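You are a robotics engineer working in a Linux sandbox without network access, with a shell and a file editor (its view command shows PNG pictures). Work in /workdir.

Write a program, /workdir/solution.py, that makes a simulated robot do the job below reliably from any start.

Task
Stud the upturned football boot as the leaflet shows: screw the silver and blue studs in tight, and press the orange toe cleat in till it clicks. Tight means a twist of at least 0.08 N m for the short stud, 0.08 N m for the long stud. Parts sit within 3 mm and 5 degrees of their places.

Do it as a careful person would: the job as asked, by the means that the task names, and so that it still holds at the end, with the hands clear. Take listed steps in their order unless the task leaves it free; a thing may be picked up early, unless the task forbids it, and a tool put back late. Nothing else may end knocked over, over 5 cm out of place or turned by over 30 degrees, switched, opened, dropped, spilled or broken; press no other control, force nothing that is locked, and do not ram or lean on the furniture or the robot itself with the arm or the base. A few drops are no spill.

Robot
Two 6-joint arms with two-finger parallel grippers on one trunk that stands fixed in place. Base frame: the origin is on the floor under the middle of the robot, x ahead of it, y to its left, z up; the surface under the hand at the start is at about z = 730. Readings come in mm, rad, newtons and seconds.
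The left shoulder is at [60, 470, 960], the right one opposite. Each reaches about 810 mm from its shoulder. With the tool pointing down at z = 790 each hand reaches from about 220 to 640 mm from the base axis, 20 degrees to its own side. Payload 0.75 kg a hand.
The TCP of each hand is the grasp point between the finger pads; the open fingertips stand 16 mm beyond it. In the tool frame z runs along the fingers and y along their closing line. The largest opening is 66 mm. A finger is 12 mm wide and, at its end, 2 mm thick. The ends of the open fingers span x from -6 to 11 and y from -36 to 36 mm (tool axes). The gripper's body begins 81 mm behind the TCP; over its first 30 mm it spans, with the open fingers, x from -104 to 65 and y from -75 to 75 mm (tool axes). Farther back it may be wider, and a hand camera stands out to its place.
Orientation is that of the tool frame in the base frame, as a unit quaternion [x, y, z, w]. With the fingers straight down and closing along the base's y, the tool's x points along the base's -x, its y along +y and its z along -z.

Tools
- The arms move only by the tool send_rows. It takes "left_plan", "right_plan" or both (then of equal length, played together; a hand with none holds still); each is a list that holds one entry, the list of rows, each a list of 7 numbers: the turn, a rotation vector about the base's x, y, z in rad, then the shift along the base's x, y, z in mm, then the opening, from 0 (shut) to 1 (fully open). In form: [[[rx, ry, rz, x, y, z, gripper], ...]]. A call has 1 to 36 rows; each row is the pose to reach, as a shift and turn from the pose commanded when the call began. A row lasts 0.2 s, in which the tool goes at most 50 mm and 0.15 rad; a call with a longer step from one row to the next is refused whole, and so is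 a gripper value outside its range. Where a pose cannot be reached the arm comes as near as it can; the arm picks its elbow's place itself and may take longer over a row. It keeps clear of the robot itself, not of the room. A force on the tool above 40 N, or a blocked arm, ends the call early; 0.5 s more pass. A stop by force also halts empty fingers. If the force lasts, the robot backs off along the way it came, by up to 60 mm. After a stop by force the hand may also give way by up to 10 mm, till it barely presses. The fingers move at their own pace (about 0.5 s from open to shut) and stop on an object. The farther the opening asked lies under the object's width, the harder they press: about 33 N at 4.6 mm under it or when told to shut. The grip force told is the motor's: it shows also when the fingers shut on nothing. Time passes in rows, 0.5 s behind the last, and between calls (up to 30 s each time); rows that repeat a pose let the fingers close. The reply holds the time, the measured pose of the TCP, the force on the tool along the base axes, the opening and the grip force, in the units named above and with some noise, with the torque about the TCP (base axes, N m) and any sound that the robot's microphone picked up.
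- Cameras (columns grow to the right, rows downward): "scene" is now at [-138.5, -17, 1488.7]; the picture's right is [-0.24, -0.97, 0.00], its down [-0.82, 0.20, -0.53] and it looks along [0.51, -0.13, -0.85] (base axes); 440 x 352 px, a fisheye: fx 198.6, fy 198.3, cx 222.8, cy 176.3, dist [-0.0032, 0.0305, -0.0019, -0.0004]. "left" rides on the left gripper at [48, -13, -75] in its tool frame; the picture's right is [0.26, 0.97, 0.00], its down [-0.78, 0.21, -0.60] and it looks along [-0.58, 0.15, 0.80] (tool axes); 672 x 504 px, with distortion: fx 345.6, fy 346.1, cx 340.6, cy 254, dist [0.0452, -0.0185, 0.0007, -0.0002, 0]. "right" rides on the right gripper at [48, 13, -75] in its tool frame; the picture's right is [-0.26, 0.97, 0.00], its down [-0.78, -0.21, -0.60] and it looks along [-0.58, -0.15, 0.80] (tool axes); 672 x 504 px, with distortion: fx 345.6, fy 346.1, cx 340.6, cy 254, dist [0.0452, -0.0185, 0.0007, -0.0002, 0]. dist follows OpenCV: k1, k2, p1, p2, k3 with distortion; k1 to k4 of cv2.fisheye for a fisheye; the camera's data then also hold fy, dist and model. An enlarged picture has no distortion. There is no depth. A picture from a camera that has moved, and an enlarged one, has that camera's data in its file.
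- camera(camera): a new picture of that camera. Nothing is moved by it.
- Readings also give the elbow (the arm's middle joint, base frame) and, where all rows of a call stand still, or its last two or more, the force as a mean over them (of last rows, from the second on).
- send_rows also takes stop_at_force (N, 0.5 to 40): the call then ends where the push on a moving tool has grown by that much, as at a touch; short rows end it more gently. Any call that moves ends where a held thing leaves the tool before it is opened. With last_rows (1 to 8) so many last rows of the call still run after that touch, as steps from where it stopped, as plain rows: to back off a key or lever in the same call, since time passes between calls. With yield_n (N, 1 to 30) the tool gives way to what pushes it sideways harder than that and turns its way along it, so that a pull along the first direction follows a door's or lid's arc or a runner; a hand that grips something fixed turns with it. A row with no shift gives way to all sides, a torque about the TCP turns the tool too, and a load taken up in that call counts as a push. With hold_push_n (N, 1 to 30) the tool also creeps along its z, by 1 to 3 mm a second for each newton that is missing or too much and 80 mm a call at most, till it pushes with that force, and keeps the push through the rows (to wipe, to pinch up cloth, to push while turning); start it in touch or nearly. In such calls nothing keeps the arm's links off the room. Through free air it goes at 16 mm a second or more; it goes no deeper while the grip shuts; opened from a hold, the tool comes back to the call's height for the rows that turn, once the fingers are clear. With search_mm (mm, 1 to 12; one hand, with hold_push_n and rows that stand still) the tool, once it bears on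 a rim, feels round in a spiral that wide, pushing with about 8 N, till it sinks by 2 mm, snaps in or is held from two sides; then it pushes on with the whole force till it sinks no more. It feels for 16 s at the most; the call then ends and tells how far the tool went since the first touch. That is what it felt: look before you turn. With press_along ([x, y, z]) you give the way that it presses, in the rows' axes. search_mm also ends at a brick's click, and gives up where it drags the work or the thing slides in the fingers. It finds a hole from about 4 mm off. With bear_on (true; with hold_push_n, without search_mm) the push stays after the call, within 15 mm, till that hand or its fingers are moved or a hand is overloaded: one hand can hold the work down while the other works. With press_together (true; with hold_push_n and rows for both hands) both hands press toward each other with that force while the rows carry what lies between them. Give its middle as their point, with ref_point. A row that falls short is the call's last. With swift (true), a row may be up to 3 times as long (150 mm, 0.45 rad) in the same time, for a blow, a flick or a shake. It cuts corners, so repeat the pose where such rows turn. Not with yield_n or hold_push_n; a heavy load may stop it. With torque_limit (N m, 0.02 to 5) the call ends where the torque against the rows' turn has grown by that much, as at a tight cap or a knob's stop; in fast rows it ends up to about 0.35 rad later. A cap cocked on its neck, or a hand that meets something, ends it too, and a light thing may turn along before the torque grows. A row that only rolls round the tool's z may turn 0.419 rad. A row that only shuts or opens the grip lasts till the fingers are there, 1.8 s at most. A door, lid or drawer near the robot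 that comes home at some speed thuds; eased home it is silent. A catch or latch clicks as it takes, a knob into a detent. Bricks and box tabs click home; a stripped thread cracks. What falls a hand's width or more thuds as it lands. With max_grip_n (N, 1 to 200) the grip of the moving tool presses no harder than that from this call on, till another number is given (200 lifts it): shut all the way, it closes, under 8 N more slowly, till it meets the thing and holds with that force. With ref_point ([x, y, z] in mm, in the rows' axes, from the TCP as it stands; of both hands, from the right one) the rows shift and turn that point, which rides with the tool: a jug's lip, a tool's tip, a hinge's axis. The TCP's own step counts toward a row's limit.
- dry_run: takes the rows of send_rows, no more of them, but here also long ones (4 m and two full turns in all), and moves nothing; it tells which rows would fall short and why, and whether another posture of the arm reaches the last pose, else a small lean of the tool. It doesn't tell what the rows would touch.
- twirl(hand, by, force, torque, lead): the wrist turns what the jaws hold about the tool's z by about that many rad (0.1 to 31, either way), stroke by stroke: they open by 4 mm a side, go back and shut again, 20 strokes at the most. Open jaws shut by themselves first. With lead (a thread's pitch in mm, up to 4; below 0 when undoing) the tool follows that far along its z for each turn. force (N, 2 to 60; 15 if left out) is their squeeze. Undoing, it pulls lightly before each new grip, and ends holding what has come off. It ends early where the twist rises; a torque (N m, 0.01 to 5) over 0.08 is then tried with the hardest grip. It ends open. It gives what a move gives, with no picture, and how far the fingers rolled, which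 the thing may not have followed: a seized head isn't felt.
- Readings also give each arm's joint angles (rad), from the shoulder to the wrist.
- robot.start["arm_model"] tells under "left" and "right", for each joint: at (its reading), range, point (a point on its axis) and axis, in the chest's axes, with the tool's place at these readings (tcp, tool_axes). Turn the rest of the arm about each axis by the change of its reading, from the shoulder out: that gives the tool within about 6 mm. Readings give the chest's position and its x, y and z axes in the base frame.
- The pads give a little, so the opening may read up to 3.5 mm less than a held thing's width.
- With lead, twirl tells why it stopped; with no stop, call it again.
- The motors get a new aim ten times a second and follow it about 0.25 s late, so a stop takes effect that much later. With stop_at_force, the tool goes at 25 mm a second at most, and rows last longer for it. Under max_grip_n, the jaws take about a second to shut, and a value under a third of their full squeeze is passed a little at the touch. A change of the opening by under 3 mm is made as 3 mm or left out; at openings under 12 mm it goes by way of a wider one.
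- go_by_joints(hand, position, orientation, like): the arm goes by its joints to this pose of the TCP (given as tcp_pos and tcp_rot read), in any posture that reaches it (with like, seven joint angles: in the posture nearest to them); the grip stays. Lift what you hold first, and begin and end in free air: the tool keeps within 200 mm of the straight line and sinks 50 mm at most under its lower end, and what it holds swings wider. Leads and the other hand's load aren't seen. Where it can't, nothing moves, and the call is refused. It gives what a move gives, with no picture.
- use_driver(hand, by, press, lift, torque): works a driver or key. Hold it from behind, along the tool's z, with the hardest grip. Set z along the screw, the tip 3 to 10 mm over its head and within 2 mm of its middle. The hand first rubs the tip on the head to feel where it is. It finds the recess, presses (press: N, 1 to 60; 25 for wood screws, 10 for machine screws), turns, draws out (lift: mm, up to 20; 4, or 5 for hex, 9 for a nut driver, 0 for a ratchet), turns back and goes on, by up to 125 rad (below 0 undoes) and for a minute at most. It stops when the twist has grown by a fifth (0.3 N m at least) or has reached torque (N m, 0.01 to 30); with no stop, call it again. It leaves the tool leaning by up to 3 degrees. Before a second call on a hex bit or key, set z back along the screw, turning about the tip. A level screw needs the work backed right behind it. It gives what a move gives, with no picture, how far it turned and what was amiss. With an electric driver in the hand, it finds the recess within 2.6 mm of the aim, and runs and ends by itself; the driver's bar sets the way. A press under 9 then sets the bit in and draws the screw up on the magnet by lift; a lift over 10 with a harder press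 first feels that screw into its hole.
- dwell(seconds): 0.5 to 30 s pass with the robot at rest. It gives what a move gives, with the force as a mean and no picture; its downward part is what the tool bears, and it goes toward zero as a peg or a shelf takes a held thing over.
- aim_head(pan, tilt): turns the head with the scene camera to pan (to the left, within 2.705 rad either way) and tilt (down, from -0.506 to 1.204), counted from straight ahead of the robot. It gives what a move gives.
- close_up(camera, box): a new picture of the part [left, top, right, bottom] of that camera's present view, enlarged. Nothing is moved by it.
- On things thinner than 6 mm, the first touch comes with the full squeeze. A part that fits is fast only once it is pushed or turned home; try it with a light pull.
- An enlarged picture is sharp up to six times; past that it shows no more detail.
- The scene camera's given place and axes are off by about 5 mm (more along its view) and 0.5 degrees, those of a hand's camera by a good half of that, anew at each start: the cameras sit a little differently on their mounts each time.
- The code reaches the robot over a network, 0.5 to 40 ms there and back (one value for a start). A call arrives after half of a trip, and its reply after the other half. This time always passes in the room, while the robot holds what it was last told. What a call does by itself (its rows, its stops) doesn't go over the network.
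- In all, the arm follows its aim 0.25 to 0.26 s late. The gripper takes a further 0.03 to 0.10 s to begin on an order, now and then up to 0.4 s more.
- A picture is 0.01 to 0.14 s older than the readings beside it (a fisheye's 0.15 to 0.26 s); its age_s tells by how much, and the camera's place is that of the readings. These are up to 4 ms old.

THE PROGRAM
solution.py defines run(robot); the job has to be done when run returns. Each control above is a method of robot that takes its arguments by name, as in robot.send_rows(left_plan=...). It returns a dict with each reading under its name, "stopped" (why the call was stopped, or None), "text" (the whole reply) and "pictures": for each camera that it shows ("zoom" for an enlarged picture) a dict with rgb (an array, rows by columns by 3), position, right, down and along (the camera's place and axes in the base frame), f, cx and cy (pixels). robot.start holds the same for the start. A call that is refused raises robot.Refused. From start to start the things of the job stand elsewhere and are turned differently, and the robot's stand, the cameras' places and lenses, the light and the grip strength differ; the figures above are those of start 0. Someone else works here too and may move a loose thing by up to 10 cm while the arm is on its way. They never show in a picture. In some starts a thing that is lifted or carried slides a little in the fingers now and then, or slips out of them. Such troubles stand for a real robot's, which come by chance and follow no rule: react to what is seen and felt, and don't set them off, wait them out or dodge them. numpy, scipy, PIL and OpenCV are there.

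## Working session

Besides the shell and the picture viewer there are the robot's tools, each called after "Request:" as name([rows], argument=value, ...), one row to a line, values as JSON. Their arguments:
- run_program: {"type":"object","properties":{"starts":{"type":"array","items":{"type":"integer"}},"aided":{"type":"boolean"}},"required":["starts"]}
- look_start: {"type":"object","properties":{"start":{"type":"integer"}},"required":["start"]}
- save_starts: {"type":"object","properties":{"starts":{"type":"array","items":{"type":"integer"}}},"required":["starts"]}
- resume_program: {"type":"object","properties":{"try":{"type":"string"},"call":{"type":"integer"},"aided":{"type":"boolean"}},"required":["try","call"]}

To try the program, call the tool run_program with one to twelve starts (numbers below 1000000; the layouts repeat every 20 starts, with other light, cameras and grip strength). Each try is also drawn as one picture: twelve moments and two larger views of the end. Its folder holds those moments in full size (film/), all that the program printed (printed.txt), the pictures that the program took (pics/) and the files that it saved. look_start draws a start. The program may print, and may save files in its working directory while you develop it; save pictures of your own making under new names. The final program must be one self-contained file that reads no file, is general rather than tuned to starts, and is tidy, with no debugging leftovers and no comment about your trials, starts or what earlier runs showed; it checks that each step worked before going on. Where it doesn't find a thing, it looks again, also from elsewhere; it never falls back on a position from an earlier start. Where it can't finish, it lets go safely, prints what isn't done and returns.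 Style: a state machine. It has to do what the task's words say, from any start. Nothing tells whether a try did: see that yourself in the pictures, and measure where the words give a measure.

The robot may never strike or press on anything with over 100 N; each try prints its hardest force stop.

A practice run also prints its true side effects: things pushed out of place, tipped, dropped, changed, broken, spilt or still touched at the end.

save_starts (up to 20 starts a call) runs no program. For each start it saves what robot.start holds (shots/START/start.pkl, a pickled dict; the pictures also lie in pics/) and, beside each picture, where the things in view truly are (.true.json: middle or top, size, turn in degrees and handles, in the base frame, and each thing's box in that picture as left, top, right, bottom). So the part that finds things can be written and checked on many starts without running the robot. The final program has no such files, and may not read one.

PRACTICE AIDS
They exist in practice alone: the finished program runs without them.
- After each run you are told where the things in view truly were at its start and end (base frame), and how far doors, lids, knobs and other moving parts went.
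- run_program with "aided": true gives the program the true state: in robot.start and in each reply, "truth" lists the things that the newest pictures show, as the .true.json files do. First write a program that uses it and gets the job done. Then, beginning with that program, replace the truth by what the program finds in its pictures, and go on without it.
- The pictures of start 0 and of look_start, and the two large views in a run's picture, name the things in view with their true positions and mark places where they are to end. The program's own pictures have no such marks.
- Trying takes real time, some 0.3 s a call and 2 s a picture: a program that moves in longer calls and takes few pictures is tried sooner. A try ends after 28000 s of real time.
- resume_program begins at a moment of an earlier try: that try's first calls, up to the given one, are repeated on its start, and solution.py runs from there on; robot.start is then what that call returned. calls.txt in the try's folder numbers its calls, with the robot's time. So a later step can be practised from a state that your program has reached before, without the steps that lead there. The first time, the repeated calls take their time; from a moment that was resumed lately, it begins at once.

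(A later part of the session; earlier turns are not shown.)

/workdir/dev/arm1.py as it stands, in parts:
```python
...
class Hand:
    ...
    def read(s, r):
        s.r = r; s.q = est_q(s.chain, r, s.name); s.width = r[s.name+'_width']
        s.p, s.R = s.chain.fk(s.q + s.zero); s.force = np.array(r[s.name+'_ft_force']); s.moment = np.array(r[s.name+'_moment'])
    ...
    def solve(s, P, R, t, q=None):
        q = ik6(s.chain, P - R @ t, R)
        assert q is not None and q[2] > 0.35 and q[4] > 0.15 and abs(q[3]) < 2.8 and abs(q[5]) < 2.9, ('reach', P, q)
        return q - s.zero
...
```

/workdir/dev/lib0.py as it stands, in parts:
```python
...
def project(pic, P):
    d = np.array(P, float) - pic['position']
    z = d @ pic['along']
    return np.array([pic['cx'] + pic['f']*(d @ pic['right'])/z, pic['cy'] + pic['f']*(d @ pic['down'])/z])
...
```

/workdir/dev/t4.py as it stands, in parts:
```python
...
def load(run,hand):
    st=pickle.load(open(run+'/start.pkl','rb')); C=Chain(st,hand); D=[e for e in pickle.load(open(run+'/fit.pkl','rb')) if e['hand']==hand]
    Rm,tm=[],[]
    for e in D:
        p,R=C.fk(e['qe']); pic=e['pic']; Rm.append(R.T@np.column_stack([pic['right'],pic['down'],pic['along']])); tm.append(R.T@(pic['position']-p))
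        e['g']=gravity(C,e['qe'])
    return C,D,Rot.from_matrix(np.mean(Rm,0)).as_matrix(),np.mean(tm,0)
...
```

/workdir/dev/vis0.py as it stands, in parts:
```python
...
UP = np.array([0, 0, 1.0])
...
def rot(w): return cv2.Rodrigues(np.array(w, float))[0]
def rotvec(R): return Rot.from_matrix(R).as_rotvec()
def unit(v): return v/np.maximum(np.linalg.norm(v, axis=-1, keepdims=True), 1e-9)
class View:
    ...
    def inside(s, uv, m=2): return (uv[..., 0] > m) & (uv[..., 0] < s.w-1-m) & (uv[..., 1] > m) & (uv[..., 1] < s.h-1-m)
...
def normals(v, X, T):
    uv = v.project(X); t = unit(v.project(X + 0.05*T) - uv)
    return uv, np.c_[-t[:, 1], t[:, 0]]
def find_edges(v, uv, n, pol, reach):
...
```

```bash
cd /workdir; cat dev/vis0.py; cat dev/arm1.py; cat dev/cal0.py; cat dev/e7.py; cat dev/e5.py
```

```text
from scipy.ndimage import map_coordinates
UP = np.array([0, 0, 1.0])
SOCKETS = np.array([[0,-21,0],[0,21,0],[119,-27,0],[119,29,0],[171,-31,0],[171,29,0],[212,-4,0.]])
R_TOP, R_BASE, R_MOUTH, H_BOSS = 9.5, 11.1, 4.5, 6.0
def rot(w): return cv2.Rodrigues(np.array(w, float))[0]
def rotvec(R): return Rot.from_matrix(R).as_rotvec()
def unit(v): return v/np.maximum(np.linalg.norm(v, axis=-1, keepdims=True), 1e-9)
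class View:
    def __init__(s, pic):
        s.rgb = pic['rgb']; s.h, s.w = s.rgb.shape[:2]
        s.R = Rot.from_matrix(np.column_stack([pic['right'], pic['down'], pic['along']])).as_matrix(); s.c = np.array(pic['position'], float)
        s.f = np.array([pic['f'], pic.get('fy', pic['f'])]); s.mid = np.array([pic['cx'], pic['cy']])
        s.model, s.dist = pic.get('model'), pic.get('dist')
        s.smooth = cv2.GaussianBlur(s.rgb.astype(np.float32), (0, 0), 0.8)
    def pixel(s, X):
        x = X[..., :2]/np.maximum(X[..., 2:], 1e-3)
        if s.model == 'radial':
            k1, k2, p1, p2, k3 = s.dist; r2 = np.minimum((x*x).sum(-1), 2.5); a, b = x[..., 0], x[..., 1]
            k = 1 + r2*(k1 + r2*(k2 + r2*k3))
            x = np.stack([a*k + 2*p1*a*b + p2*(r2 + 2*a*a), b*k + p1*(r2 + 2*b*b) + 2*p2*a*b], -1)
        return x*s.f + s.mid
    def project(s, P): return s.pixel((np.asarray(P) - s.c) @ s.R)
    def inside(s, uv, m=2): return (uv[..., 0] > m) & (uv[..., 0] < s.w-1-m) & (uv[..., 1] > m) & (uv[..., 1] < s.h-1-m)
def boss_edges(centre, eye, n=40):
    a = np.linspace(0, 2*np.pi, n, endpoint=False); U = np.c_[np.cos(a), np.sin(a), 0*a]; T = np.c_[-U[:, 1], U[:, 0], 0*a]
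    top, base = centre + R_TOP*U, centre + R_BASE*U - H_BOSS*UP
    facing = ((U + UP*(R_BASE-R_TOP)/H_BOSS)*unit(eye - top)).sum(1)
    near = facing > 0.12
    return np.vstack([top, base[near]]), np.vstack([T, T[near]]), np.r_[np.where(facing > -0.05, 0.0, 1.0), np.ones(near.sum())]
def normals(v, X, T):
    uv = v.project(X); t = unit(v.project(X + 0.05*T) - uv)
    return uv, np.c_[-t[:, 1], t[:, 0]]
def find_edges(v, uv, n, pol, reach):
    o = np.arange(-reach-1, reach+1.01, 0.5); S = (uv[:, None] + o[None, :, None]*n[:, None]).astype(np.float32)
    prof = np.stack([map_coordinates(v.smooth[:, :, k], [S[..., 1], S[..., 0]], order=1, mode='nearest') for k in range(3)], -1)
    d = prof[:, 2:] - prof[:, :-2]; o = o[1:-1]
    g = np.linalg.norm(d, axis=2)*np.where(pol[:, None]*d.sum(2) < 0, 0.15, 1)
    j = np.clip((g*(1 - 0.4*(o/(reach+1))**2)).argmax(1), 1, len(o)-2); i = np.arange(len(j))
    a, b, c = g[i, j-1], g[i, j], g[i, j+1]
    ok = (b >= a) & (b >= c) & (b > 4) & v.inside(uv, reach+2)
    return o[j] + 0.25*(a-c)/np.minimum(a - 2*b + c, -1e-6), b, ok
def socket_peaks(v, centre, radius):
    X, T, pol = boss_edges(centre, v.c); uv, n = normals(v, X, T); c = v.project(centre)
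    size = np.ptp(uv[:, 0]); k = min(1.0, 22/size)
    g = cv2.resize(v.smooth[:, :, 2], None, fx=k, fy=k, interpolation=cv2.INTER_AREA); g = cv2.GaussianBlur(np.log(g + 25), (0, 0), 0.8)
    gx, gy = cv2.Sobel(g, cv2.CV_32F, 1, 0), cv2.Sobel(g, cv2.CV_32F, 0, 1); m = np.hypot(gx, gy) + 0.25
    K = np.zeros((2, 41, 41), np.float32)
    for (x, y), nn, p in zip(np.clip(np.round((uv - c)*k).astype(int) + 20, 0, 40), n, pol): K[:, y, x] += nn*(p if p else 0.3)
    S = (cv2.filter2D(gx/m, -1, K[0], borderType=cv2.BORDER_CONSTANT) + cv2.filter2D(gy/m, -1, K[1], borderType=cv2.BORDER_CONSTANT))/np.where(pol > 0, 1, 0.3).sum()
    y, x = np.nonzero((S == cv2.dilate(S, np.ones((7, 7)))) & (S > 0.3))
    P = (np.c_[x, y] + 0.5)/k - 0.5; keep = np.linalg.norm(P - c, axis=1) < radius
    order = np.argsort(-S[y, x][keep])[:10]
    return P[keep][order], S[y, x][keep][order], size
def solve_camera(v, prior, X, m, n, sigma, spread, iters=4):
    R0, c0 = prior; W = np.repeat(1/np.array(spread), 3)
    for it in range(iters):
        Y = (X - v.c) @ v.R; r = ((v.pixel(Y) - m)*n).sum(1)/sigma
        J = np.column_stack([((v.pixel(Y - 0.01*e @ v.R) - v.pixel(Y))*n).sum(1)/0.01 for e in np.eye(3)] + [((v.pixel(Y - 1e-4*np.cross(e, X - v.c) @ v.R) - v.pixel(Y))*n).sum(1)/1e-4 for e in np.eye(3)])/np.reshape(sigma, (-1, 1))
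        w = 1/(1 + (r/2)**2); H = (J*w[:, None]).T @ J
        d = -np.linalg.solve(H + np.diag(W*W), J.T @ (w*r) + W*W*np.r_[v.c - c0, rotvec(v.R @ R0.T)])
        v.c, v.R = v.c + d[:3], rot(d[3:]) @ v.R
    return r, H
def fit_boot(v, S, spread=(10, 0.06)):
    prior = (v.R.copy(), v.c.copy()); uv = v.project(S); depth = (S - v.c) @ v.R[:, 2]
    radius = 2.2*v.f[0]*np.hypot(spread[1], spread[0]/depth)*1.2
    cand = {k: socket_peaks(v, S[k], radius[k]) for k in range(len(S)) if depth[k] > 40 and v.inside(uv[k], -40)}
    pts = [(k, p, s, c[2]) for k, c in cand.items() for p, s in zip(c[0], c[1])]
    best = (0, None)
    z = uv @ [1, 1j]
    for i, (k1, p1, s1, _) in enumerate(pts):
        for k2, p2, s2, _ in pts[i+1:]:
            if k1 == k2: continue
            a = (p2 - p1) @ [1, 1j]/(z[k2] - z[k1])
            if abs(a - 1) > 0.25: continue
            pred = p1 @ [1, 1j] + a*(z - z[k1]); match = {}
            for k, p, s, size in pts:
                e = abs(p @ [1, 1j] - pred[k])/(0.3*size + 0.05*min(abs(z[k]-z[k1]), abs(z[k]-z[k2])))
                val = (s - 0.2)*(1 - 0.5*e*e)
                if e < 1 and val > match.get(k, (0,))[0]: match[k] = (val, p)
            score = sum(m[0] for m in match.values()) - abs(a-1)
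            if score > best[0]: best = (score, match)
    if not best[1] or len(best[1]) < 3: return None
    ks = list(best[1]); m = np.repeat([best[1][k][1] for k in ks], 2, 0)
    solve_camera(v, prior, np.repeat(S[ks], 2, 0), m, np.tile(np.eye(2), (len(ks), 1)), 3.0, spread, 8)
    for reach in (4, 3, 2, 1.5, 1.5):
        E = [boss_edges(S[k], v.c) for k in cand]; X, T, pol = [np.concatenate(e) for e in zip(*E)]
        ids = np.concatenate([[k]*len(e[0]) for k, e in zip(cand, E)])
        uv, n = normals(v, X, T); off, g, ok = find_edges(v, uv, n, pol, reach)
        r, H = solve_camera(v, prior, X[ok], (uv + off[:, None]*n)[ok], n[ok], np.where(pol[ok] > 0, 0.2, 0.3)*reach, spread)
    good = np.bincount(ids[ok][np.abs(r) < 1.5], minlength=len(S))/np.maximum(np.bincount(ids, minlength=len(S)), 1)
    return good, H, np.median(np.abs(r))*0.3
CORNER = np.array([8.5, 0, 15.8])
class Hand:
    def __init__(s, robot, name, cal=None):
        s.robot, s.name = robot, name; s.side = 1 if name == 'left' else -1
        s.chain = Chain(robot.start, name); s.zero = np.zeros(6)
        if cal: s.zero = np.array(cal['dq']); s.Rm, s.tm, s.shift = np.array(cal['Rm']), np.array(cal['tm']), np.array(cal['shift'])
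        s.lag = np.array([[0.002, 0.050, 0.015, 0.003, 0.004, 0.003], [-0.002, 0.008, 0.002, -0.003, -0.002, -0.003]])
        s.read(robot.start); s.aim = s.q - s.lag.mean(0); s.grip = min(1, s.width/66); s.verbose = False
    def read(s, r):
        s.r = r; s.q = est_q(s.chain, r, s.name); s.width = r[s.name+'_width']
        s.p, s.R = s.chain.fk(s.q + s.zero); s.force = np.array(r[s.name+'_ft_force']); s.moment = np.array(r[s.name+'_moment'])
    def point(s, t): return s.p + s.R @ t
    def solve(s, P, R, t, q=None):
        q = ik6(s.chain, P - R @ t, R)
        assert q is not None and q[2] > 0.35 and q[4] > 0.15 and abs(q[3]) < 2.8 and abs(q[5]) < 2.9, ('reach', P, q)
        return q - s.zero
    def travel(s, P, R, t=CORNER, grip=None):
        q = s.solve(np.array(P, float), R, t); n = int(np.ceil(max(np.abs(q - s.q)/[0.04, 0.04, 0.06, 0.12, 0.1, 0.12])))
        s.follow([s.q + (q - s.q)*i/n for i in range(1, n+1)], grip)
    def jump(s, P, R, t=np.zeros(3)):
        s.aim = s.solve(np.array(P, float), R, t) - s.lag.mean(0); p, R = s.chain.fk(s.aim)
        s.read(s.robot.go_by_joints(hand=s.name, position=p.tolist(), orientation=Rot.from_matrix(R).as_quat().tolist()))
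    def send(s, aims, grip=None, **k):
        grips = np.broadcast_to(s.grip if grip is None else grip, len(aims))
        rows, last = [], s.aim
        for q, g in zip(aims, grips):
            (p0, R0), (p1, R1) = s.chain.fk(last), s.chain.fk(q)
            n = max(1, int(np.ceil(max(np.linalg.norm(p1-p0)/46, np.linalg.norm(rotvec(R1 @ R0.T))/0.14))))
            rows += [(last + (q-last)*i/n, g) for i in range(1, n+1)]; last = q
        for i in range(0, len(rows), 36):
            p0, R0 = s.chain.fk(s.aim); plan = []
            for q, g in rows[i:i+36]:
                p, R = s.chain.fk(q); plan.append([*rotvec(R @ R0.T).tolist(), *(p-p0).tolist(), float(g)])
            s.read(s.robot.send_rows(**{s.name+'_plan': [plan]}, **k)); s.aim, s.grip = q, float(g)
            notes = s.notes()
            notes = [n for n in notes if not n.startswith('stops so far')]
            if notes: print('   !!', notes)
            assert not s.r['stopped'] and not any('reach' in n for n in notes)
    def notes(s):
        return [l for l in s.r['text'].split('\n') if not l.startswith(('t:', 'left_', 'right_', 'chest', 'head', 'left joints allow', 'right joints allow'))]
    def follow(s, path, grip=None, learn=True, extra=0, **k):
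        mid, band = s.lag.mean(0), (s.lag[0] - s.lag[1])/2
        lean = np.clip((s.aim - s.q + mid)/band, -1, 1); last = start = s.q; aims = []
        for q in path:
            lean = np.clip(lean + (q - last)/np.array([0.0004, 0.0006, 0.003, 0.002, 0.0015, 0.004]), -1, 1); last = q
            aims.append(q - mid + band*lean + extra)
        s.send(aims, grip, **k)
        if learn:
            for j in np.nonzero(np.abs(lean) == 1)[0]:
                i = int(lean[j] > 0); s.lag[i, j] += [0.3, 0.7, 0.2, 0.1, 0.15, 0.1][j]*np.clip(s.q[j] - last[j], -0.012, 0.012)
            mid, band = s.lag.mean(0), np.maximum((s.lag[0] - s.lag[1])/2, [0.001, 0.008, 0.003, 0.001, 0.001, 0.001]); mid = np.clip(mid, [-.004,.01,-.005,-.01,-.01,-.01], [.004,.045,.025,.01,.01,.01]); band = np.minimum(band, [.005,.035,.016,.008,.008,.008]); s.lag = np.array([mid + band, mid - band])
    def line(s, P, R, t=CORNER, step=20.0):
        P0 = s.point(t); w = rotvec(R @ s.R.T); n = max(1, int(np.ceil(max(np.linalg.norm(P-P0)/step, np.linalg.norm(w)/0.1)))); q = s.q; path = []
        for i in range(1, n+1):
            q = s.solve(P0 + (P-P0)*i/n, rot(w*i/n) @ s.R, t, q); path.append(q)
        return path
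    def move(s, P, R, t=CORNER, grip=None, step=20.0, **k):
        s.follow(s.line(np.array(P, float), R, t, step), grip, **k)
    def trim(s, P, R, t=CORNER, weight=(1, 1, 1)):
        p, R1, J = s.chain.fk(s.q + s.zero, True); J[:3] += np.cross(J[3:].T, R1 @ t).T
        W = np.r_[np.array(weight)/0.3, [1/0.012]*3]; A = J*W[:, None]; e = np.r_[P - s.point(t), rotvec(R @ R1.T)]*W
        return s.q + np.linalg.solve(A.T @ A + np.diag(1/np.array([0.05, 0.02, 0.004, 0.01, 0.02, 0.05])**2), A.T @ e)
    def servo(s, P, R, t=CORNER, tol=(0.7, 1.0), tries=8):
        for i in range(tries+1):
            e = s.point(t) - P; a = np.linalg.norm(rotvec(R @ s.R.T))
            if s.verbose: print('    servo', i, e.round(1), '%.1f' % np.degrees(a), (s.lag[:, :3]*1e3).round(0).ravel())
            if np.hypot(*e[:2]) < tol[0] and abs(e[2]) < tol[1] and a < 0.03: return True
            if i == tries: return False
            s.follow([s.solve(P, R, t) if a > 0.025 or np.linalg.norm(e) > 10 else s.trim(P, R, t)])
    def fingers(s, mm, **k):
        s.send([s.aim], mm/66, **k)
    def look(s, tag, P=None, half=56):
        Rc, c = s.R @ s.Rm, s.point(s.tm)
        if P is None: pic = s.robot.camera(camera=s.name)['pictures'][s.name]
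        else:
            v = View(s.robot.start['pictures'][s.name]); v.R, v.c = Rc, c; u, w = v.project(P)
            u = min(max(u, half), 672-half); w = min(max(w, 0.75*half), 504-0.75*half)
            pic = s.robot.close_up(camera=s.name, box=[int(u-half), int(w-0.75*half), int(u+half), int(w+0.75*half)])['pictures']['zoom']
        cv2.imwrite('%s.png' % tag, pic['rgb'][:, :, ::-1])
        v = View(pic); v.R, v.c = Rc, c
        LOG.append(dict(tag=tag, hand=s.name, p=s.p, R=s.R, q=s.q, w=s.width, Rc=Rc, c=c, pic={k: x for k, x in pic.items() if k != 'rgb'})); pickle.dump(LOG, open('log.pkl', 'wb'))
        return v
    def show(s, tag='', t=CORNER):
        print(tag, 't%.1f' % s.r['t'], 'K', (s.point(t) + s.shift).round(1), 'e', np.round((s.q-s.aim)*1e3).astype(int), 'f', np.round(s.force).astype(int), 'mz %.2f' % s.moment[2], 'w', s.width, s.r[s.name+'_finger_force'])
CAL = {"(0, 'left')": {'dq': [-0.018588775169674537, 0.0037224895665587676, -0.010722791524701838, 0.05286472340420154, -0.003616753347636334, 0.025870575238513105], 'Rm': [[0.2579382643468897, -0.7772474991620786, -0.5738938724468218], [0.9661613081687223, 0.20776314150163308, 0.15286204117136368], [0.000422354610836096, -0.5939030241374994, 0.8045365246754903]], 'tm': [47.12320233145536, -12.858309817258512, -72.7801792988352], 'shift': [1.3443657670546076, -1.3783804368867105, -3.292655261221445]}, "(0, 'right')": {'dq': [0.01750409501730401, 0.005293693627348143, -0.013675584402603426, -0.06100982133940346, -0.01791140720056897, 0.013283079080178926], 'Rm': [[-0.25395443076910873, -0.7744768952960784, -0.579389925477899], [0.9672121048574573, -0.20160772087100473, -0.15445086954240872], [0.0028091475477638153, -0.5996164320111201, 0.8002826020552418]], 'tm': [50.20867437418463, 14.524701254115023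, -77.26355242738424], 'shift': [-1.8169705832456786, -0.07400883141508781, -5.3294801269588055]}}
def run(robot):
    H = Hand(robot, 'left', CAL["(0, 'left')"]); H.verbose = True
    S = np.array([485, 255, 750.]) - H.shift
    R = tool_rot(-30, 30)
    H.jump(S + [-20, 10, 110], R)
    H.move(S + [-15, 10, 45], R, grip=0.6); H.look('a0', S + [0,0,5]); 
    R = tool_rot(0, 45)
    H.move(S + [-5, 0, 30], R); H.look('a1', S + [0,0,5]); H.look('a1f')
    R = tool_rot(-60, 50)
    H.move(S + [0, 0, 30], R); H.servo(S + [0, 0, 25], R); H.look('a2', S + [0,0,5])
    H.move(S + [0, 0, 6], R, step=5); H.servo(S + [0,0,6], R); H.look('a3', S + [0,0,5]);
    H.servo(S + [0,0,1.5], R); H.show('at'); H.look('a4', S + [0,0,5]); H.look('a4f')
    H.fingers(0); H.show('shut'); H.look('a5', S + [0,0,5])
    H.move(H.point(CORNER) + [0,0,20], H.R, step=4); H.show('lifted'); H.look('a6', H.point(CORNER) + [0,0,3]); print(truth(H.r, 'short'))
    H.move(H.point(CORNER) + [0,0,130], H.R); H.show('lifted'); H.look('a7', H.point(CORNER) + [0,0,3]); print(truth(H.r, 'short'))
def run(robot):
    rng = np.random.default_rng(1)
    for name, s in (('left', 1), ('right', -1)):
        A = Arm(robot, name); C = Chain(robot.start, name)
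        A.move((400, 260*s, 1000), tool_rot(0, 0), g=1)
        jump(A, (420, 230*s, 990), tool_rot(-20*s, 15))
        cam = np.array([48, -13*s, -75.]); along = np.array([-0.58,0.15*s,0.8]); down = np.array([-0.78,0.21*s,-0.6])
        poses = []
        while len(poses) < 26:
            R = tool_rot(s*rng.uniform(-95, 10), rng.uniform(0, 58)) @ Rot.from_rotvec([0,0,rng.normal(0,0.15)]).as_matrix()
            d = R @ (along - rng.uniform(0.15, 0.5)*down); d /= np.linalg.norm(d)
            p = np.array([562, rng.uniform(-40, 60), 852]) - d*rng.uniform(130, 300) - R @ cam
            if p[2] < 895 or (p + R @ cam)[2] < 905 or p[1]*s < -60 or p[0] > 600: continue
            q, e = C.ik(p, R, [0.7,0.6,1.2,0,0.8,0])
            if e > 0.1 or q[2] < 0.55 or q[4] < 0.3 or abs(q[3]) > 1.6 or abs(q[5]) > 2.5: continue
            poses.append((p, R, q))
        q = A.q
        while poses:
            p, R, q = poses.pop(int(np.argmin([np.abs(x[2]-q).sum()*rng.uniform(1,2) for x in poses])))
            A.move(p + [0,0,15], R, hold=2)
            snap(A, '%s%02d' % (name, 25-len(poses)))
            LOG[-1].update(qe=est_q(C, A.r, name), qc=C.ik(A.cp, A.cR, A.q)[0], f=A.f, m=A.m)
        A.move((400, 280*s, 1000), tool_rot(0, 0))
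    pickle.dump(LOG, open('log.pkl', 'wb')); pickle.dump({k: v for k, v in robot.start.items() if k != 'pictures'}, open('start.pkl', 'wb'))
```

View /workdir/start0/pics/000_scene.png

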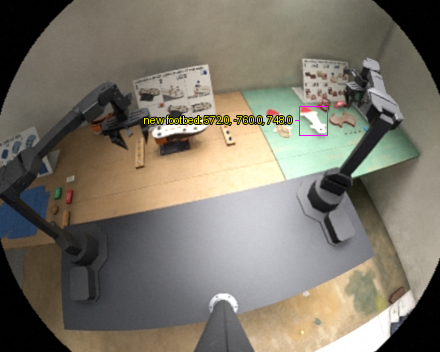

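```bash
cd /workdir; cat dev/mont.py; ls runs/010_start0 pics; python dev/mont.py /tmp/m.png 3 0.7 runs/010_start0/a0.png runs/010_start0/a1.png runs/010_start0/a1f.png runs/010_start0/a2.png runs/010_start0/a4.png runs/010_start0/a4f.png runs/010_start0/a5.png runs/010_start0/a6.png runs/010_start0/a7.png; cat dev/t8.py; cat dev/t6.py | head -80
```

```text
import sys,cv2,numpy as np
out,cols,scale=sys.argv[1],int(sys.argv[2]),float(sys.argv[3])
ims=[]
for f in sys.argv[4:]:
    im=cv2.imread(f)
    if im is None: print('missing',f); continue
    if ims and im.shape!=shape: 
        s=min(shape[0]/im.shape[0],shape[1]/im.shape[1]); im=cv2.resize(im,None,fx=s,fy=s)[:shape[0],:shape[1]]; c=np.zeros(shape,np.uint8); c[:im.shape[0],:im.shape[1]]=im; im=c
    if not ims: shape=im.shape
    im=cv2.resize(im,None,fx=scale,fy=scale,interpolation=cv2.INTER_AREA)
    cv2.putText(im,f.split('/')[-1][:-4],(3,14),0,0.45,(0,255,255),1); ims.append(im)
while len(ims)%cols: ims.append(np.zeros_like(ims[0]))
cv2.imwrite(out,np.vstack([np.hstack(ims[i:i+cols]) for i in range(0,len(ims),cols)]))
pics:
m.png
m2.png
scenes.png

runs/010_start0:
a0.png
a1.png
a1f.png
a2.png
a3.png
a4.png
a4f.png
a5.png
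a6.png
a7.png
calls.txt
film
film.png
log.pkl
pics
printed.txt
solution.py
exec(open('dev/lib0.py').read())
st=pickle.load(open('shots/0/start.pkl','rb')); K=np.array([8.5,0,15.8])
np.set_printoptions(precision=2,suppress=True,linewidth=250)
def show(hand,name,P,ts,rels):
    C=Chain(st,hand); az0=math.degrees(math.atan2(P[1]-C.pt[1][1],P[0]-C.pt[1][0]))
    for t in ts:
        o=[]
        for rel in rels:
            R=tool_rot(az0+rel,t); q=ik6(C,np.array(P)-R@K,R); o.append('   ---   ' if q is None else '[%.2f %.2f %5.2f %.2f %5.2f]'%tuple(q[1:]))
        print(hand[0],name,'az0 %.0f'%az0,'t',t,*o)
print('rel 25,35,50')
for x in (485,629): show('left','rack',(x,255,751),(30,40,50),(25,35,50))
for x in (509,557): show('right','rack',(x,-215,751),(55,),(-25,-35,-50))
show('right','cleat',(605,-215,751),(25,35),(0,-25))
print('rel 0,30,45,60')
for n,P in dict(ff=(591,-55,857),fn=(531,-55,857),mf=(591,-3,857),mn=(535,-3,857)).items():
    show('left',n,P,(50,) if n!='mn' else (40,),(0,15,30,45)); show('right',n,P,{'ff':(40,),'fn':(30,),'mf':(45,50),'mn':(40,)}[n],(0,30,45,60))
show('right','hn',(541,116,857),(50,52,55),(0,10)); show('left','hn',(541,116,857),(25,30,35),(0,30,60)); show('left','hf',(583,116,857),(30,35),(0,30,60)); show('right','toe',(558,-96,857),(20,25,35),(0,))
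import sys,json
exec(open('dev/t4.py').read().split("if __name__")[0])
sig=np.array([.05]*6+[3]*3+[.006]*3+[10]*3+[1e-6]*3+[1e-7]*6)
tiles=[]; cal={}
for run in sys.argv[1:]:
    for hand in ('left','right'):
        C,D,Rm,tm=load(run,hand)
        def errs(x):
            out=[]
            for e in D:
                R,c=pose(C,e,Rm,tm,x); w=rotvec(R@e['Rc'].T); out.append(np.r_[c-e['c']+np.cross(w,np.array([562,10,855])-c),w])
            return np.array(out)
        s=least_squares(lambda y: np.r_[(errs(y*sig)/[.5,.5,.5,.003,.003,.003]).ravel(),y],np.zeros(24),loss='soft_l1'); x=s.x*sig
        cal[int(run[-1]),hand]=dict(dq=x[:6].tolist(),Rm=(rot(x[9:12])@Rm).tolist(),tm=(tm+x[6:9]).tolist(),shift=x[12:15].tolist())
        im=np.mean([cv2.imread(f"{run}/{e['tag']}.png") for e in D],0).astype(np.uint8)
        v=View(dict(D[0]['pic'],rgb=im)); v.R,v.c=rot(x[9:12])@Rm,tm+x[6:9]
        big=cv2.resize((np.clip((im/255.)**0.6,0,1)*255).astype(np.uint8),None,fx=4,fy=4,interpolation=cv2.INTER_CUBIC); t=[]
        for sy in (-1,1):
            for P in ([6,33*sy,16],[-6,33*sy,16],[6,35*sy,16]):
                cv2.circle(big,tuple(np.round((v.project(P)+0.5)*4).astype(int)),2,(0,0,255),-1)
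            c=np.round(v.project([0,33*sy,16])*4).astype(int); t.append(big[c[1]-110:c[1]+110,c[0]-100:c[0]+100])
        tiles.append(np.hstack(t))
cv2.imwrite('pics/m.png',np.vstack([np.hstack(tiles[i:i+4]) for i in (0,4)]))
json.dump({str(k):v for k,v in cal.items()},open('dev/cal.json','w'))
```

View /tmp/m.png

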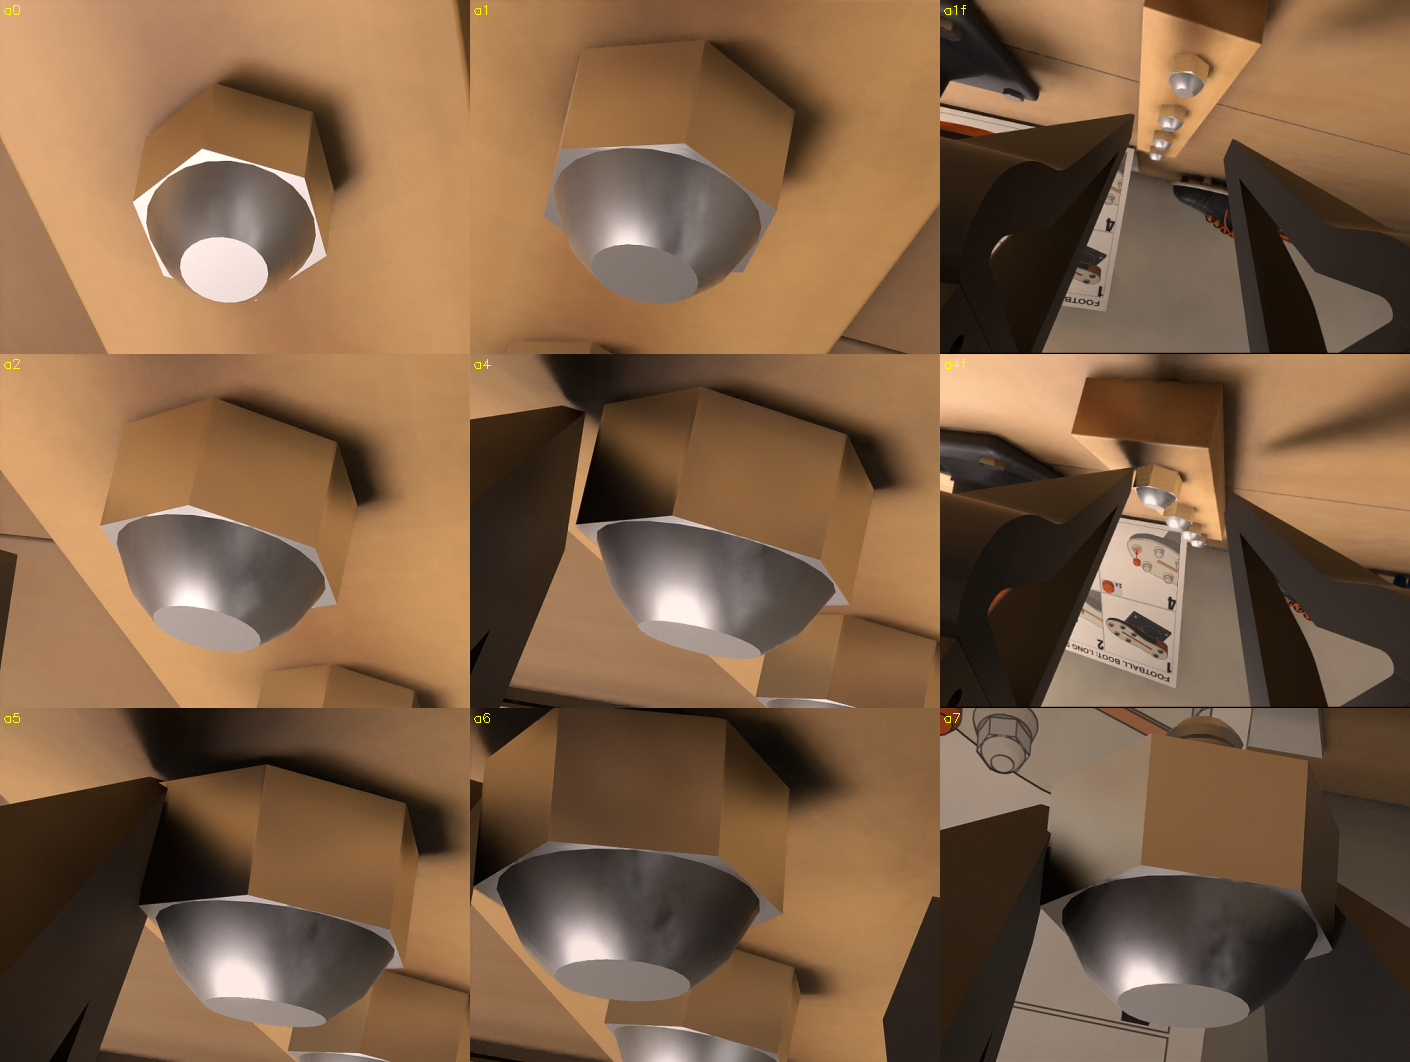

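```bash
cd /workdir; cat > dev/t9.py <<'EOF'
exec(open('dev/lib0.py').read()); exec(open('dev/vis0.py').read())
from scipy.optimize import least_squares
L={e['tag']:e for e in pickle.load(open('runs/010_start0/log.pkl','rb'))}
def view(tag):
    e=L[tag]; v=View(dict(e['pic'],rgb=cv2.imread(f'runs/010_start0/{tag}.png')[:,:,::-1])); v.R,v.c=e['Rc'],e['c']; return v
# clicked in the montage (scale .7)
off={'a0':(0,0),'a1':(470,0),'a2':(0,353),'a4':(470,353)}
pts={'a0':dict(top=[(133,202),(203,149),(305,178),(326,256)],bot=[(147,137),(217,83),(313,112),(334,189)],disc=(224,269.5),dw=88),
 'a1':dict(top=[(559,149),(686,144),(777,209)],bot=[(583,48),(707,40),(795,111)],disc=(644,274),dw=107),
 'a2':dict(top=[(100,525),(188,505),(316,548),(336,604)],bot=[(126,423),(216,397),(337,442),(357,507)],disc=(206.5,628),dw=108)}
for tag,d in pts.items():
    v=view(tag)
    best=None
    for k0 in range(6):
      for sg in (1,-1):
        def res(x):
            r=[]
            for key,z in (('top',x[4]),('bot',0)):
                for i,p in enumerate(d[key]):
                    a=x[3]+math.radians(60*(k0+sg*i)); P=x[:3]+[9.2376*math.cos(a),9.2376*math.sin(a),z]
                    r+=list(v.project(P)-(np.array(p)-off[tag])/0.7)
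            r+=list(v.project(x[:3]+[0,0,x[5]])-(np.array(d['disc'])-off[tag])/0.7)
            return np.array(r)
        s=least_squares(res,[484,256,753,0,7,13])
        if best is None or (s.cost<best.cost-1e-3 or abs(s.cost-best.cost)<1e-3 and abs(s.x[3])<abs(best.x[3])): best=s
    x=best.x; dist=(x[:3]+[0,0,x[5]]-v.c)@v.R[:,2]
    print(tag,x,best.cost,'disc r',d['dw']/0.7/2*dist/v.f[0], 'dist',dist)
EOF
python dev/t9.py; cat runs/010_start0/printed.txt | tail -30; python - <<'EOF'
import json
for t in json.load(open('/workdir/shots/0/pics/000_scene.true.json')): print(t) if isinstance(t,dict) else print(t)
EOF
```

```text
a0 [489.91 253.93 749.16  -0.     8.22  13.15] 10.161379428153454 disc r 4.0114481097335295 dist 132.90839280299394
a1 [488.72 253.8  750.9   -0.     7.98  12.93] 8.552790629419713 disc r 3.9323220211834466 dist 107.23405401094162
a2 [489.45 253.93 750.47  -0.01   8.05  13.  ] 10.66422232083452 disc r 3.9484834161953732 dist 106.4474568974641
    servo 5 [ 7.3  8.4 -8.5] 38.1 [  57.   50.   50.   -3. -123.    2.]
    servo 6 [ 7.6  8.4 -8.5] 37.9 [  61.   50.   53.   -3. -131.    2.]
    servo 7 [ 7.6  8.4 -8.5] 38.0 [  64.   50.   55.   -3. -139.    2.]
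    servo 8 [ 7.9  8.4 -8.4] 37.9 [  68.   50.   58.   -3. -148.    2.]
    servo 0 [ 7.9  8.4 -3.9] 37.9 [  68.   50.   58.   -3. -148.    2.]
   !! stopped in row 1 (left hand): the force on the tool passed its limit at 50 N (the readings are from after the stop); the commanded pose is now the measured one ['stops so far: 1, the hardest at 50 N', 'stopped in row 1 (left hand): the force on the tool passed its limit at 50 N (the readings are from after the stop); the commanded pose is now the measured one']
    servo 1 [ 8.3  7.9 -3.5] 37.5 [  72.   50.   60.   -3. -156.    2.]
   !! None ['stops so far: 1, the hardest at 50 N']
    servo 2 [ 8.2  8.  -3.6] 37.8 [  75.   50.   62.   -3. -165.    2.]
   !! None ['stops so far: 1, the hardest at 50 N']
    servo 3 [ 8.3  8.3 -3.6] 38.2 [  79.   50.   65.   -3. -173.    2.]
   !! None ['stops so far: 1, the hardest at 50 N']
    servo 4 [ 8.3  8.3 -3.7] 38.5 [  82.   50.   67.   -3. -181.    2.]
   !! None ['stops so far: 1, the hardest at 50 N']
    servo 5 [ 8.7  7.9 -3.7] 38.5 [  86.   50.   70.   -3. -190.    2.]
   !! None ['stops so far: 1, the hardest at 50 N']
    servo 6 [ 9.1  8.4 -4.1] 38.6 [  90.   50.   72.   -3. -198.    2.]
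   !! None ['stops so far: 1, the hardest at 50 N']
    servo 7 [ 9.1  8.2 -4.1] 38.6 [  93.   50.   74.   -3. -207.    2.]
   !! None ['stops so far: 1, the hardest at 50 N']
    servo 8 [ 9.2  8.1 -4.1] 38.5 [  97.   50.   77.   -3. -215.    2.]
at t27.7 K [494.2 263.1 747.4] e [ 345 -252  177 1420 -249 -650] f [-13   2  21] mz -0.17 w 40.4 1.5
   !! None ['stops so far: 1, the hardest at 50 N']
shut t33.3 K [493.7 261.3 747.5] e [ 347 -252  176 1410 -248 -650] f [-16   0  24] mz 0.05 w 29.2 32.5
   !! stopped in row 3 (left hand): the force on the tool passed its limit at 48 N (the readings are from after the stop); the commanded pose is now the measured one ['stops so far: 2, the hardest at 50 N', 'stopped in row 3 (left hand): the force on the tool passed its limit at 48 N (the readings are from after the stop); the commanded pose is now the measured one']
lifted t34.3 K [497.6 257.8 748.8] e [129 122 -29 143  59 -62] f [ 3 -2 -2] mz 0.04 w 29.8 0.1
[('short stud', [484.0, 257.0, 755.0], -74.0, 8), ('short stud', [533.0, 255.0, 754.0], -90.0, 0), ('short stud', [581.0, 255.0, 754.0], -90.0, 0), ('short stud', [629.0, 255.0, 754.0], -90.0, 0)]
   !! None ['stops so far: 2, the hardest at 50 N']
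lifted t36.2 K [514.5 251.6 878.4] e [ 120  109   41 -240   86  295] f [ 0 -2 -3] mz 0.09 w 17.0 32.5
[('short stud', [504.0, 255.0, 884.0], -77.0, 13), ('short stud', [533.0, 255.0, 754.0], -90.0, 0), ('short stud', [581.0, 255.0, 754.0], -90.0, 0), ('short stud', [629.0, 255.0, 754.0], -90.0, 0)]
time_s
things
```

```bash
cd /workdir; cat > dev/vis1.py <<'EOF'
HEX_R, HEX_H = 9.238, 8.0
PROFILE = dict(short=[(7.7, 8), (6.6, 10.6), (4.0, 13)], long=[(7.7, 8), (6.3, 14), (4.0, 19)], cleat=[(8, 0), (8, 9), (6, 12)])
def ring(n):
    a = np.arange(n)*2*np.pi/n
    return np.c_[np.cos(a), np.sin(a), 0*a]
def part_edges(kind, eye):
    """Points, tangents of the outline and creases, in the part's frame, that the eye sees."""
    prof = np.array(PROFILE[kind], float); X, T = [], []
    def line(a, b):
        n = max(2, int(np.linalg.norm(b - a)/0.8)); X.append(a + np.outer((np.arange(n) + 0.5)/n, b - a)); T.append(np.tile(unit(b - a), (n, 1)))
    for r, z in prof[[0, -1]]:
        U = ring(int(6*r)); X.append(r*U + z*UP); T.append(np.cross(UP, U))
    for (r0, z0), (r1, z1) in zip(prof, prof[1:]):
        c = (r0 + (r1 - r0)/(z1 - z0)*(eye[2] - z0))/np.hypot(*eye[:2])
        for s in (-1, 1) if abs(c) < 1 else ():
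            a = math.atan2(eye[1], eye[0]) + s*math.acos(c); u = np.array([math.cos(a), math.sin(a), 0]); line(r0*u + z0*UP, r1*u + z1*UP)
    if kind != 'cleat':
        V = HEX_R*ring(6)
        for a, b in zip(V, np.roll(V, 1, 0)):
            line(a, b); line(a + HEX_H*UP, b + HEX_H*UP); line(a, a + HEX_H*UP)
    X, T = np.vstack(X), np.vstack(T)
    S = X[:, None] + unit(eye - X)[:, None]*np.arange(0.5, 22, 0.75)[:, None]; z = S[..., 2]
    hidden = (z > prof[0, 1]) & (z < prof[-1, 1]) & (np.hypot(S[..., 0], S[..., 1]) < np.interp(z, prof[:, 1], prof[:, 0]) - 0.08)
    if kind != 'cleat': hidden |= (z > 0) & (z < HEX_H) & ((S @ ring(12)[1::2].T).max(-1) < 7.95)
    seen = ~hidden.any(1)
    return X[seen], T[seen]
def fit_part(v, kind, p, R, spread=(2, 2, 2, 0.1, 0.1, 0.2), reaches=(1.2, 0.8, 0.5, 0.3, 0.3), visible=None):
    p0, R0, W = p, R, 1/np.array(spread, float); scale = v.f[0]/((p - v.c) @ v.R[:, 2])
    for mm in reaches:
        X, T = part_edges(kind, (v.c - p) @ R)
        if visible: keep = visible(p + X @ R.T); X, T = X[keep], T[keep]
        reach = max(1.5, mm*scale); uv, n = normals(v, p + X @ R.T, T @ R.T)
        off, g, ok = find_edges(v, uv, n, np.zeros(len(X)), reach)
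        if ok.sum() < 10: return None
        m, n, X, sigma = (uv + off[:, None]*n)[ok], n[ok], X[ok], 0.25*reach*np.sqrt(1 + 10/g[ok])
        for i in range(3):
            Y = X @ R.T; u = v.project(p + Y); r = ((u - m)*n).sum(1)/sigma
            J = np.column_stack([((v.project(p + Y + d) - u)*n).sum(1)/(1e-3*sigma) for d in [*(1e-3*np.eye(3)), *(1e-3*np.cross(e, Y) for e in np.eye(3))]])
            w = 0.3/(1 + r*r)**2; H = (J*w[:, None]).T @ J + np.diag(W*W)
            d = -np.linalg.solve(H, J.T @ (w*r) + W*W*np.r_[p - p0, rotvec(R @ R0.T)])
            p, R = p + d[:3], rot(d[3:]) @ R
    return p, R, (np.abs(r) < 1.2).sum()/max(1, v.inside(uv).sum()), np.sqrt(np.diag(np.linalg.inv(H)))
def edge_field(v, k):
    g = cv2.GaussianBlur(np.log(cv2.resize(v.smooth, None, fx=k, fy=k, interpolation=cv2.INTER_AREA) + 25), (0, 0), 0.7)
    gx, gy = cv2.Sobel(g, cv2.CV_32F, 1, 0), cv2.Sobel(g, cv2.CV_32F, 0, 1)
    a, b, m = (gx*gx - gy*gy).sum(2), (2*gx*gy).sum(2), (gx*gx + gy*gy).sum(2) + 0.08
    return a/m, b/m
def seek_part(v, kind, p, R, radius, yaws=np.arange(-30, 30, 7.5), visible=None):
    """Best match of the part's outline within radius mm of p, at the same height: score, p, R"""
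    scale = v.f[0]/((p - v.c) @ v.R[:, 2]); k = min(1.0, 2.2/scale); a, b = edge_field(v, k); c = v.project(p); best = (0, p, R)
    yy, xx = np.indices(a.shape); near = np.hypot((xx + 0.5)/k - 0.5 - c[0], (yy + 0.5)/k - 0.5 - c[1]) < radius*scale
    for yaw in yaws if kind != 'cleat' else [0]:
        Q = R @ rot(UP*math.radians(yaw)); X, T = part_edges(kind, (v.c - p) @ Q); X, T = p + X @ Q.T, T @ Q.T
        if visible: keep = visible(X); X, T = X[keep], T[keep]
        uv, n = normals(v, X, T); K = np.zeros((2, 101, 101), np.float32); x, y = np.clip(np.round((uv - c)*k).astype(int) + 50, 0, 100).T
        np.add.at(K[0], (y, x), n[:, 0]**2 - n[:, 1]**2); np.add.at(K[1], (y, x), 2*n[:, 0]*n[:, 1])
        S = sum(cv2.filter2D(f, -1, kk, borderType=cv2.BORDER_CONSTANT) for f, kk in zip((a, b), K))*near/len(X)
        y, x = np.unravel_index(S.argmax(), S.shape)
        if S[y, x] > best[0]:
            d = v.R @ np.r_[((np.array([x, y]) + 0.5)/k - 0.5 - v.mid)/v.f, 1]
            best = (S[y, x], v.c + d*((p - v.c) @ v.R[:, 2]), Q)
    return best
def draw_part(v, kind, p, R, im=None):
    im = np.ascontiguousarray(v.rgb[:, :, ::-1]) if im is None else im
    X, T = part_edges(kind, (v.c - p) @ R)
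    for u in v.project(p + X @ R.T): cv2.circle(im, tuple(np.round(u*16).astype(int)), 14, (0, 255, 0), -1, cv2.LINE_AA, 4)
    return im
EOF
cat > dev/t10.py <<'EOF'
for f in ('lib0','vis0','vis1'): exec(open(f'dev/{f}.py').read())
import time
L={e['tag']:e for e in pickle.load(open('runs/010_start0/log.pkl','rb'))}
def view(tag):
    e=L[tag]; v=View(dict(e['pic'],rgb=cv2.resize(cv2.imread(f'runs/010_start0/{tag}.png')[:,:,::-1],None,fx=1,fy=1))); v.R,v.c=e['Rc'],e['c']; return v
for tag in ('a0','a1','a2','a3','a4','a5'):
    v=view(tag); t=time.time()
    s,p,R=seek_part(v,'short',np.array([485,256,752.]),np.eye(3),10)
    p2,R2,good,sd=fit_part(v,'short',p,R,(5,5,5,.05,.05,.2))
    print(tag,'%.2f'%s,p,p2,np.degrees(rotvec(R2)),'%.2f'%good,sd[:3],np.degrees(sd[3:]),'%.2f'%(time.time()-t))
    cv2.imwrite(f'/tmp/{tag}.png',draw_part(v,'short',p2,R2))
EOF
python dev/t10.py; python dev/mont.py /tmp/m.png 3 0.8 /tmp/a[0-5].png
```

```text
a0 0.66 [485.63 255.3  753.88] [488.99 254.24 750.39] [-0.02 -0.26  0.17] 0.87 [0.18 0.08 0.19] [0.24 0.29 0.31] 0.06
a1 0.58 [485.52 253.18 752.53] [488.87 253.84 750.87] [ 0.13 -0.45  0.41] 0.88 [0.21 0.04 0.13] [0.23 0.34 0.33] 0.05
a2 0.57 [484.84 255.1  752.34] [489.1  254.03 750.62] [-0.04 -0.21  0.14] 0.82 [0.22 0.08 0.1 ] [0.24 0.32 0.4 ] 0.05
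a3 0.46 [485.33 257.56 751.67] [489.94 255.38 750.59] [-0.   -0.17  0.08] 0.85 [0.19 0.08 0.06] [0.22 0.29 0.32] 0.06
a4 0.44 [485.32 257.5  751.85] [489.76 255.23 750.46] [-0.01 -0.15  0.03] 0.84 [0.19 0.07 0.06] [0.22 0.3  0.35] 0.06
a5 0.42 [485.85 259.37 752.34] [490.81 256.46 751.01] [-3.85  1.01 -4.75] 0.79 [0.23 0.07 0.06] [0.24 0.32 0.35] 0.06
```

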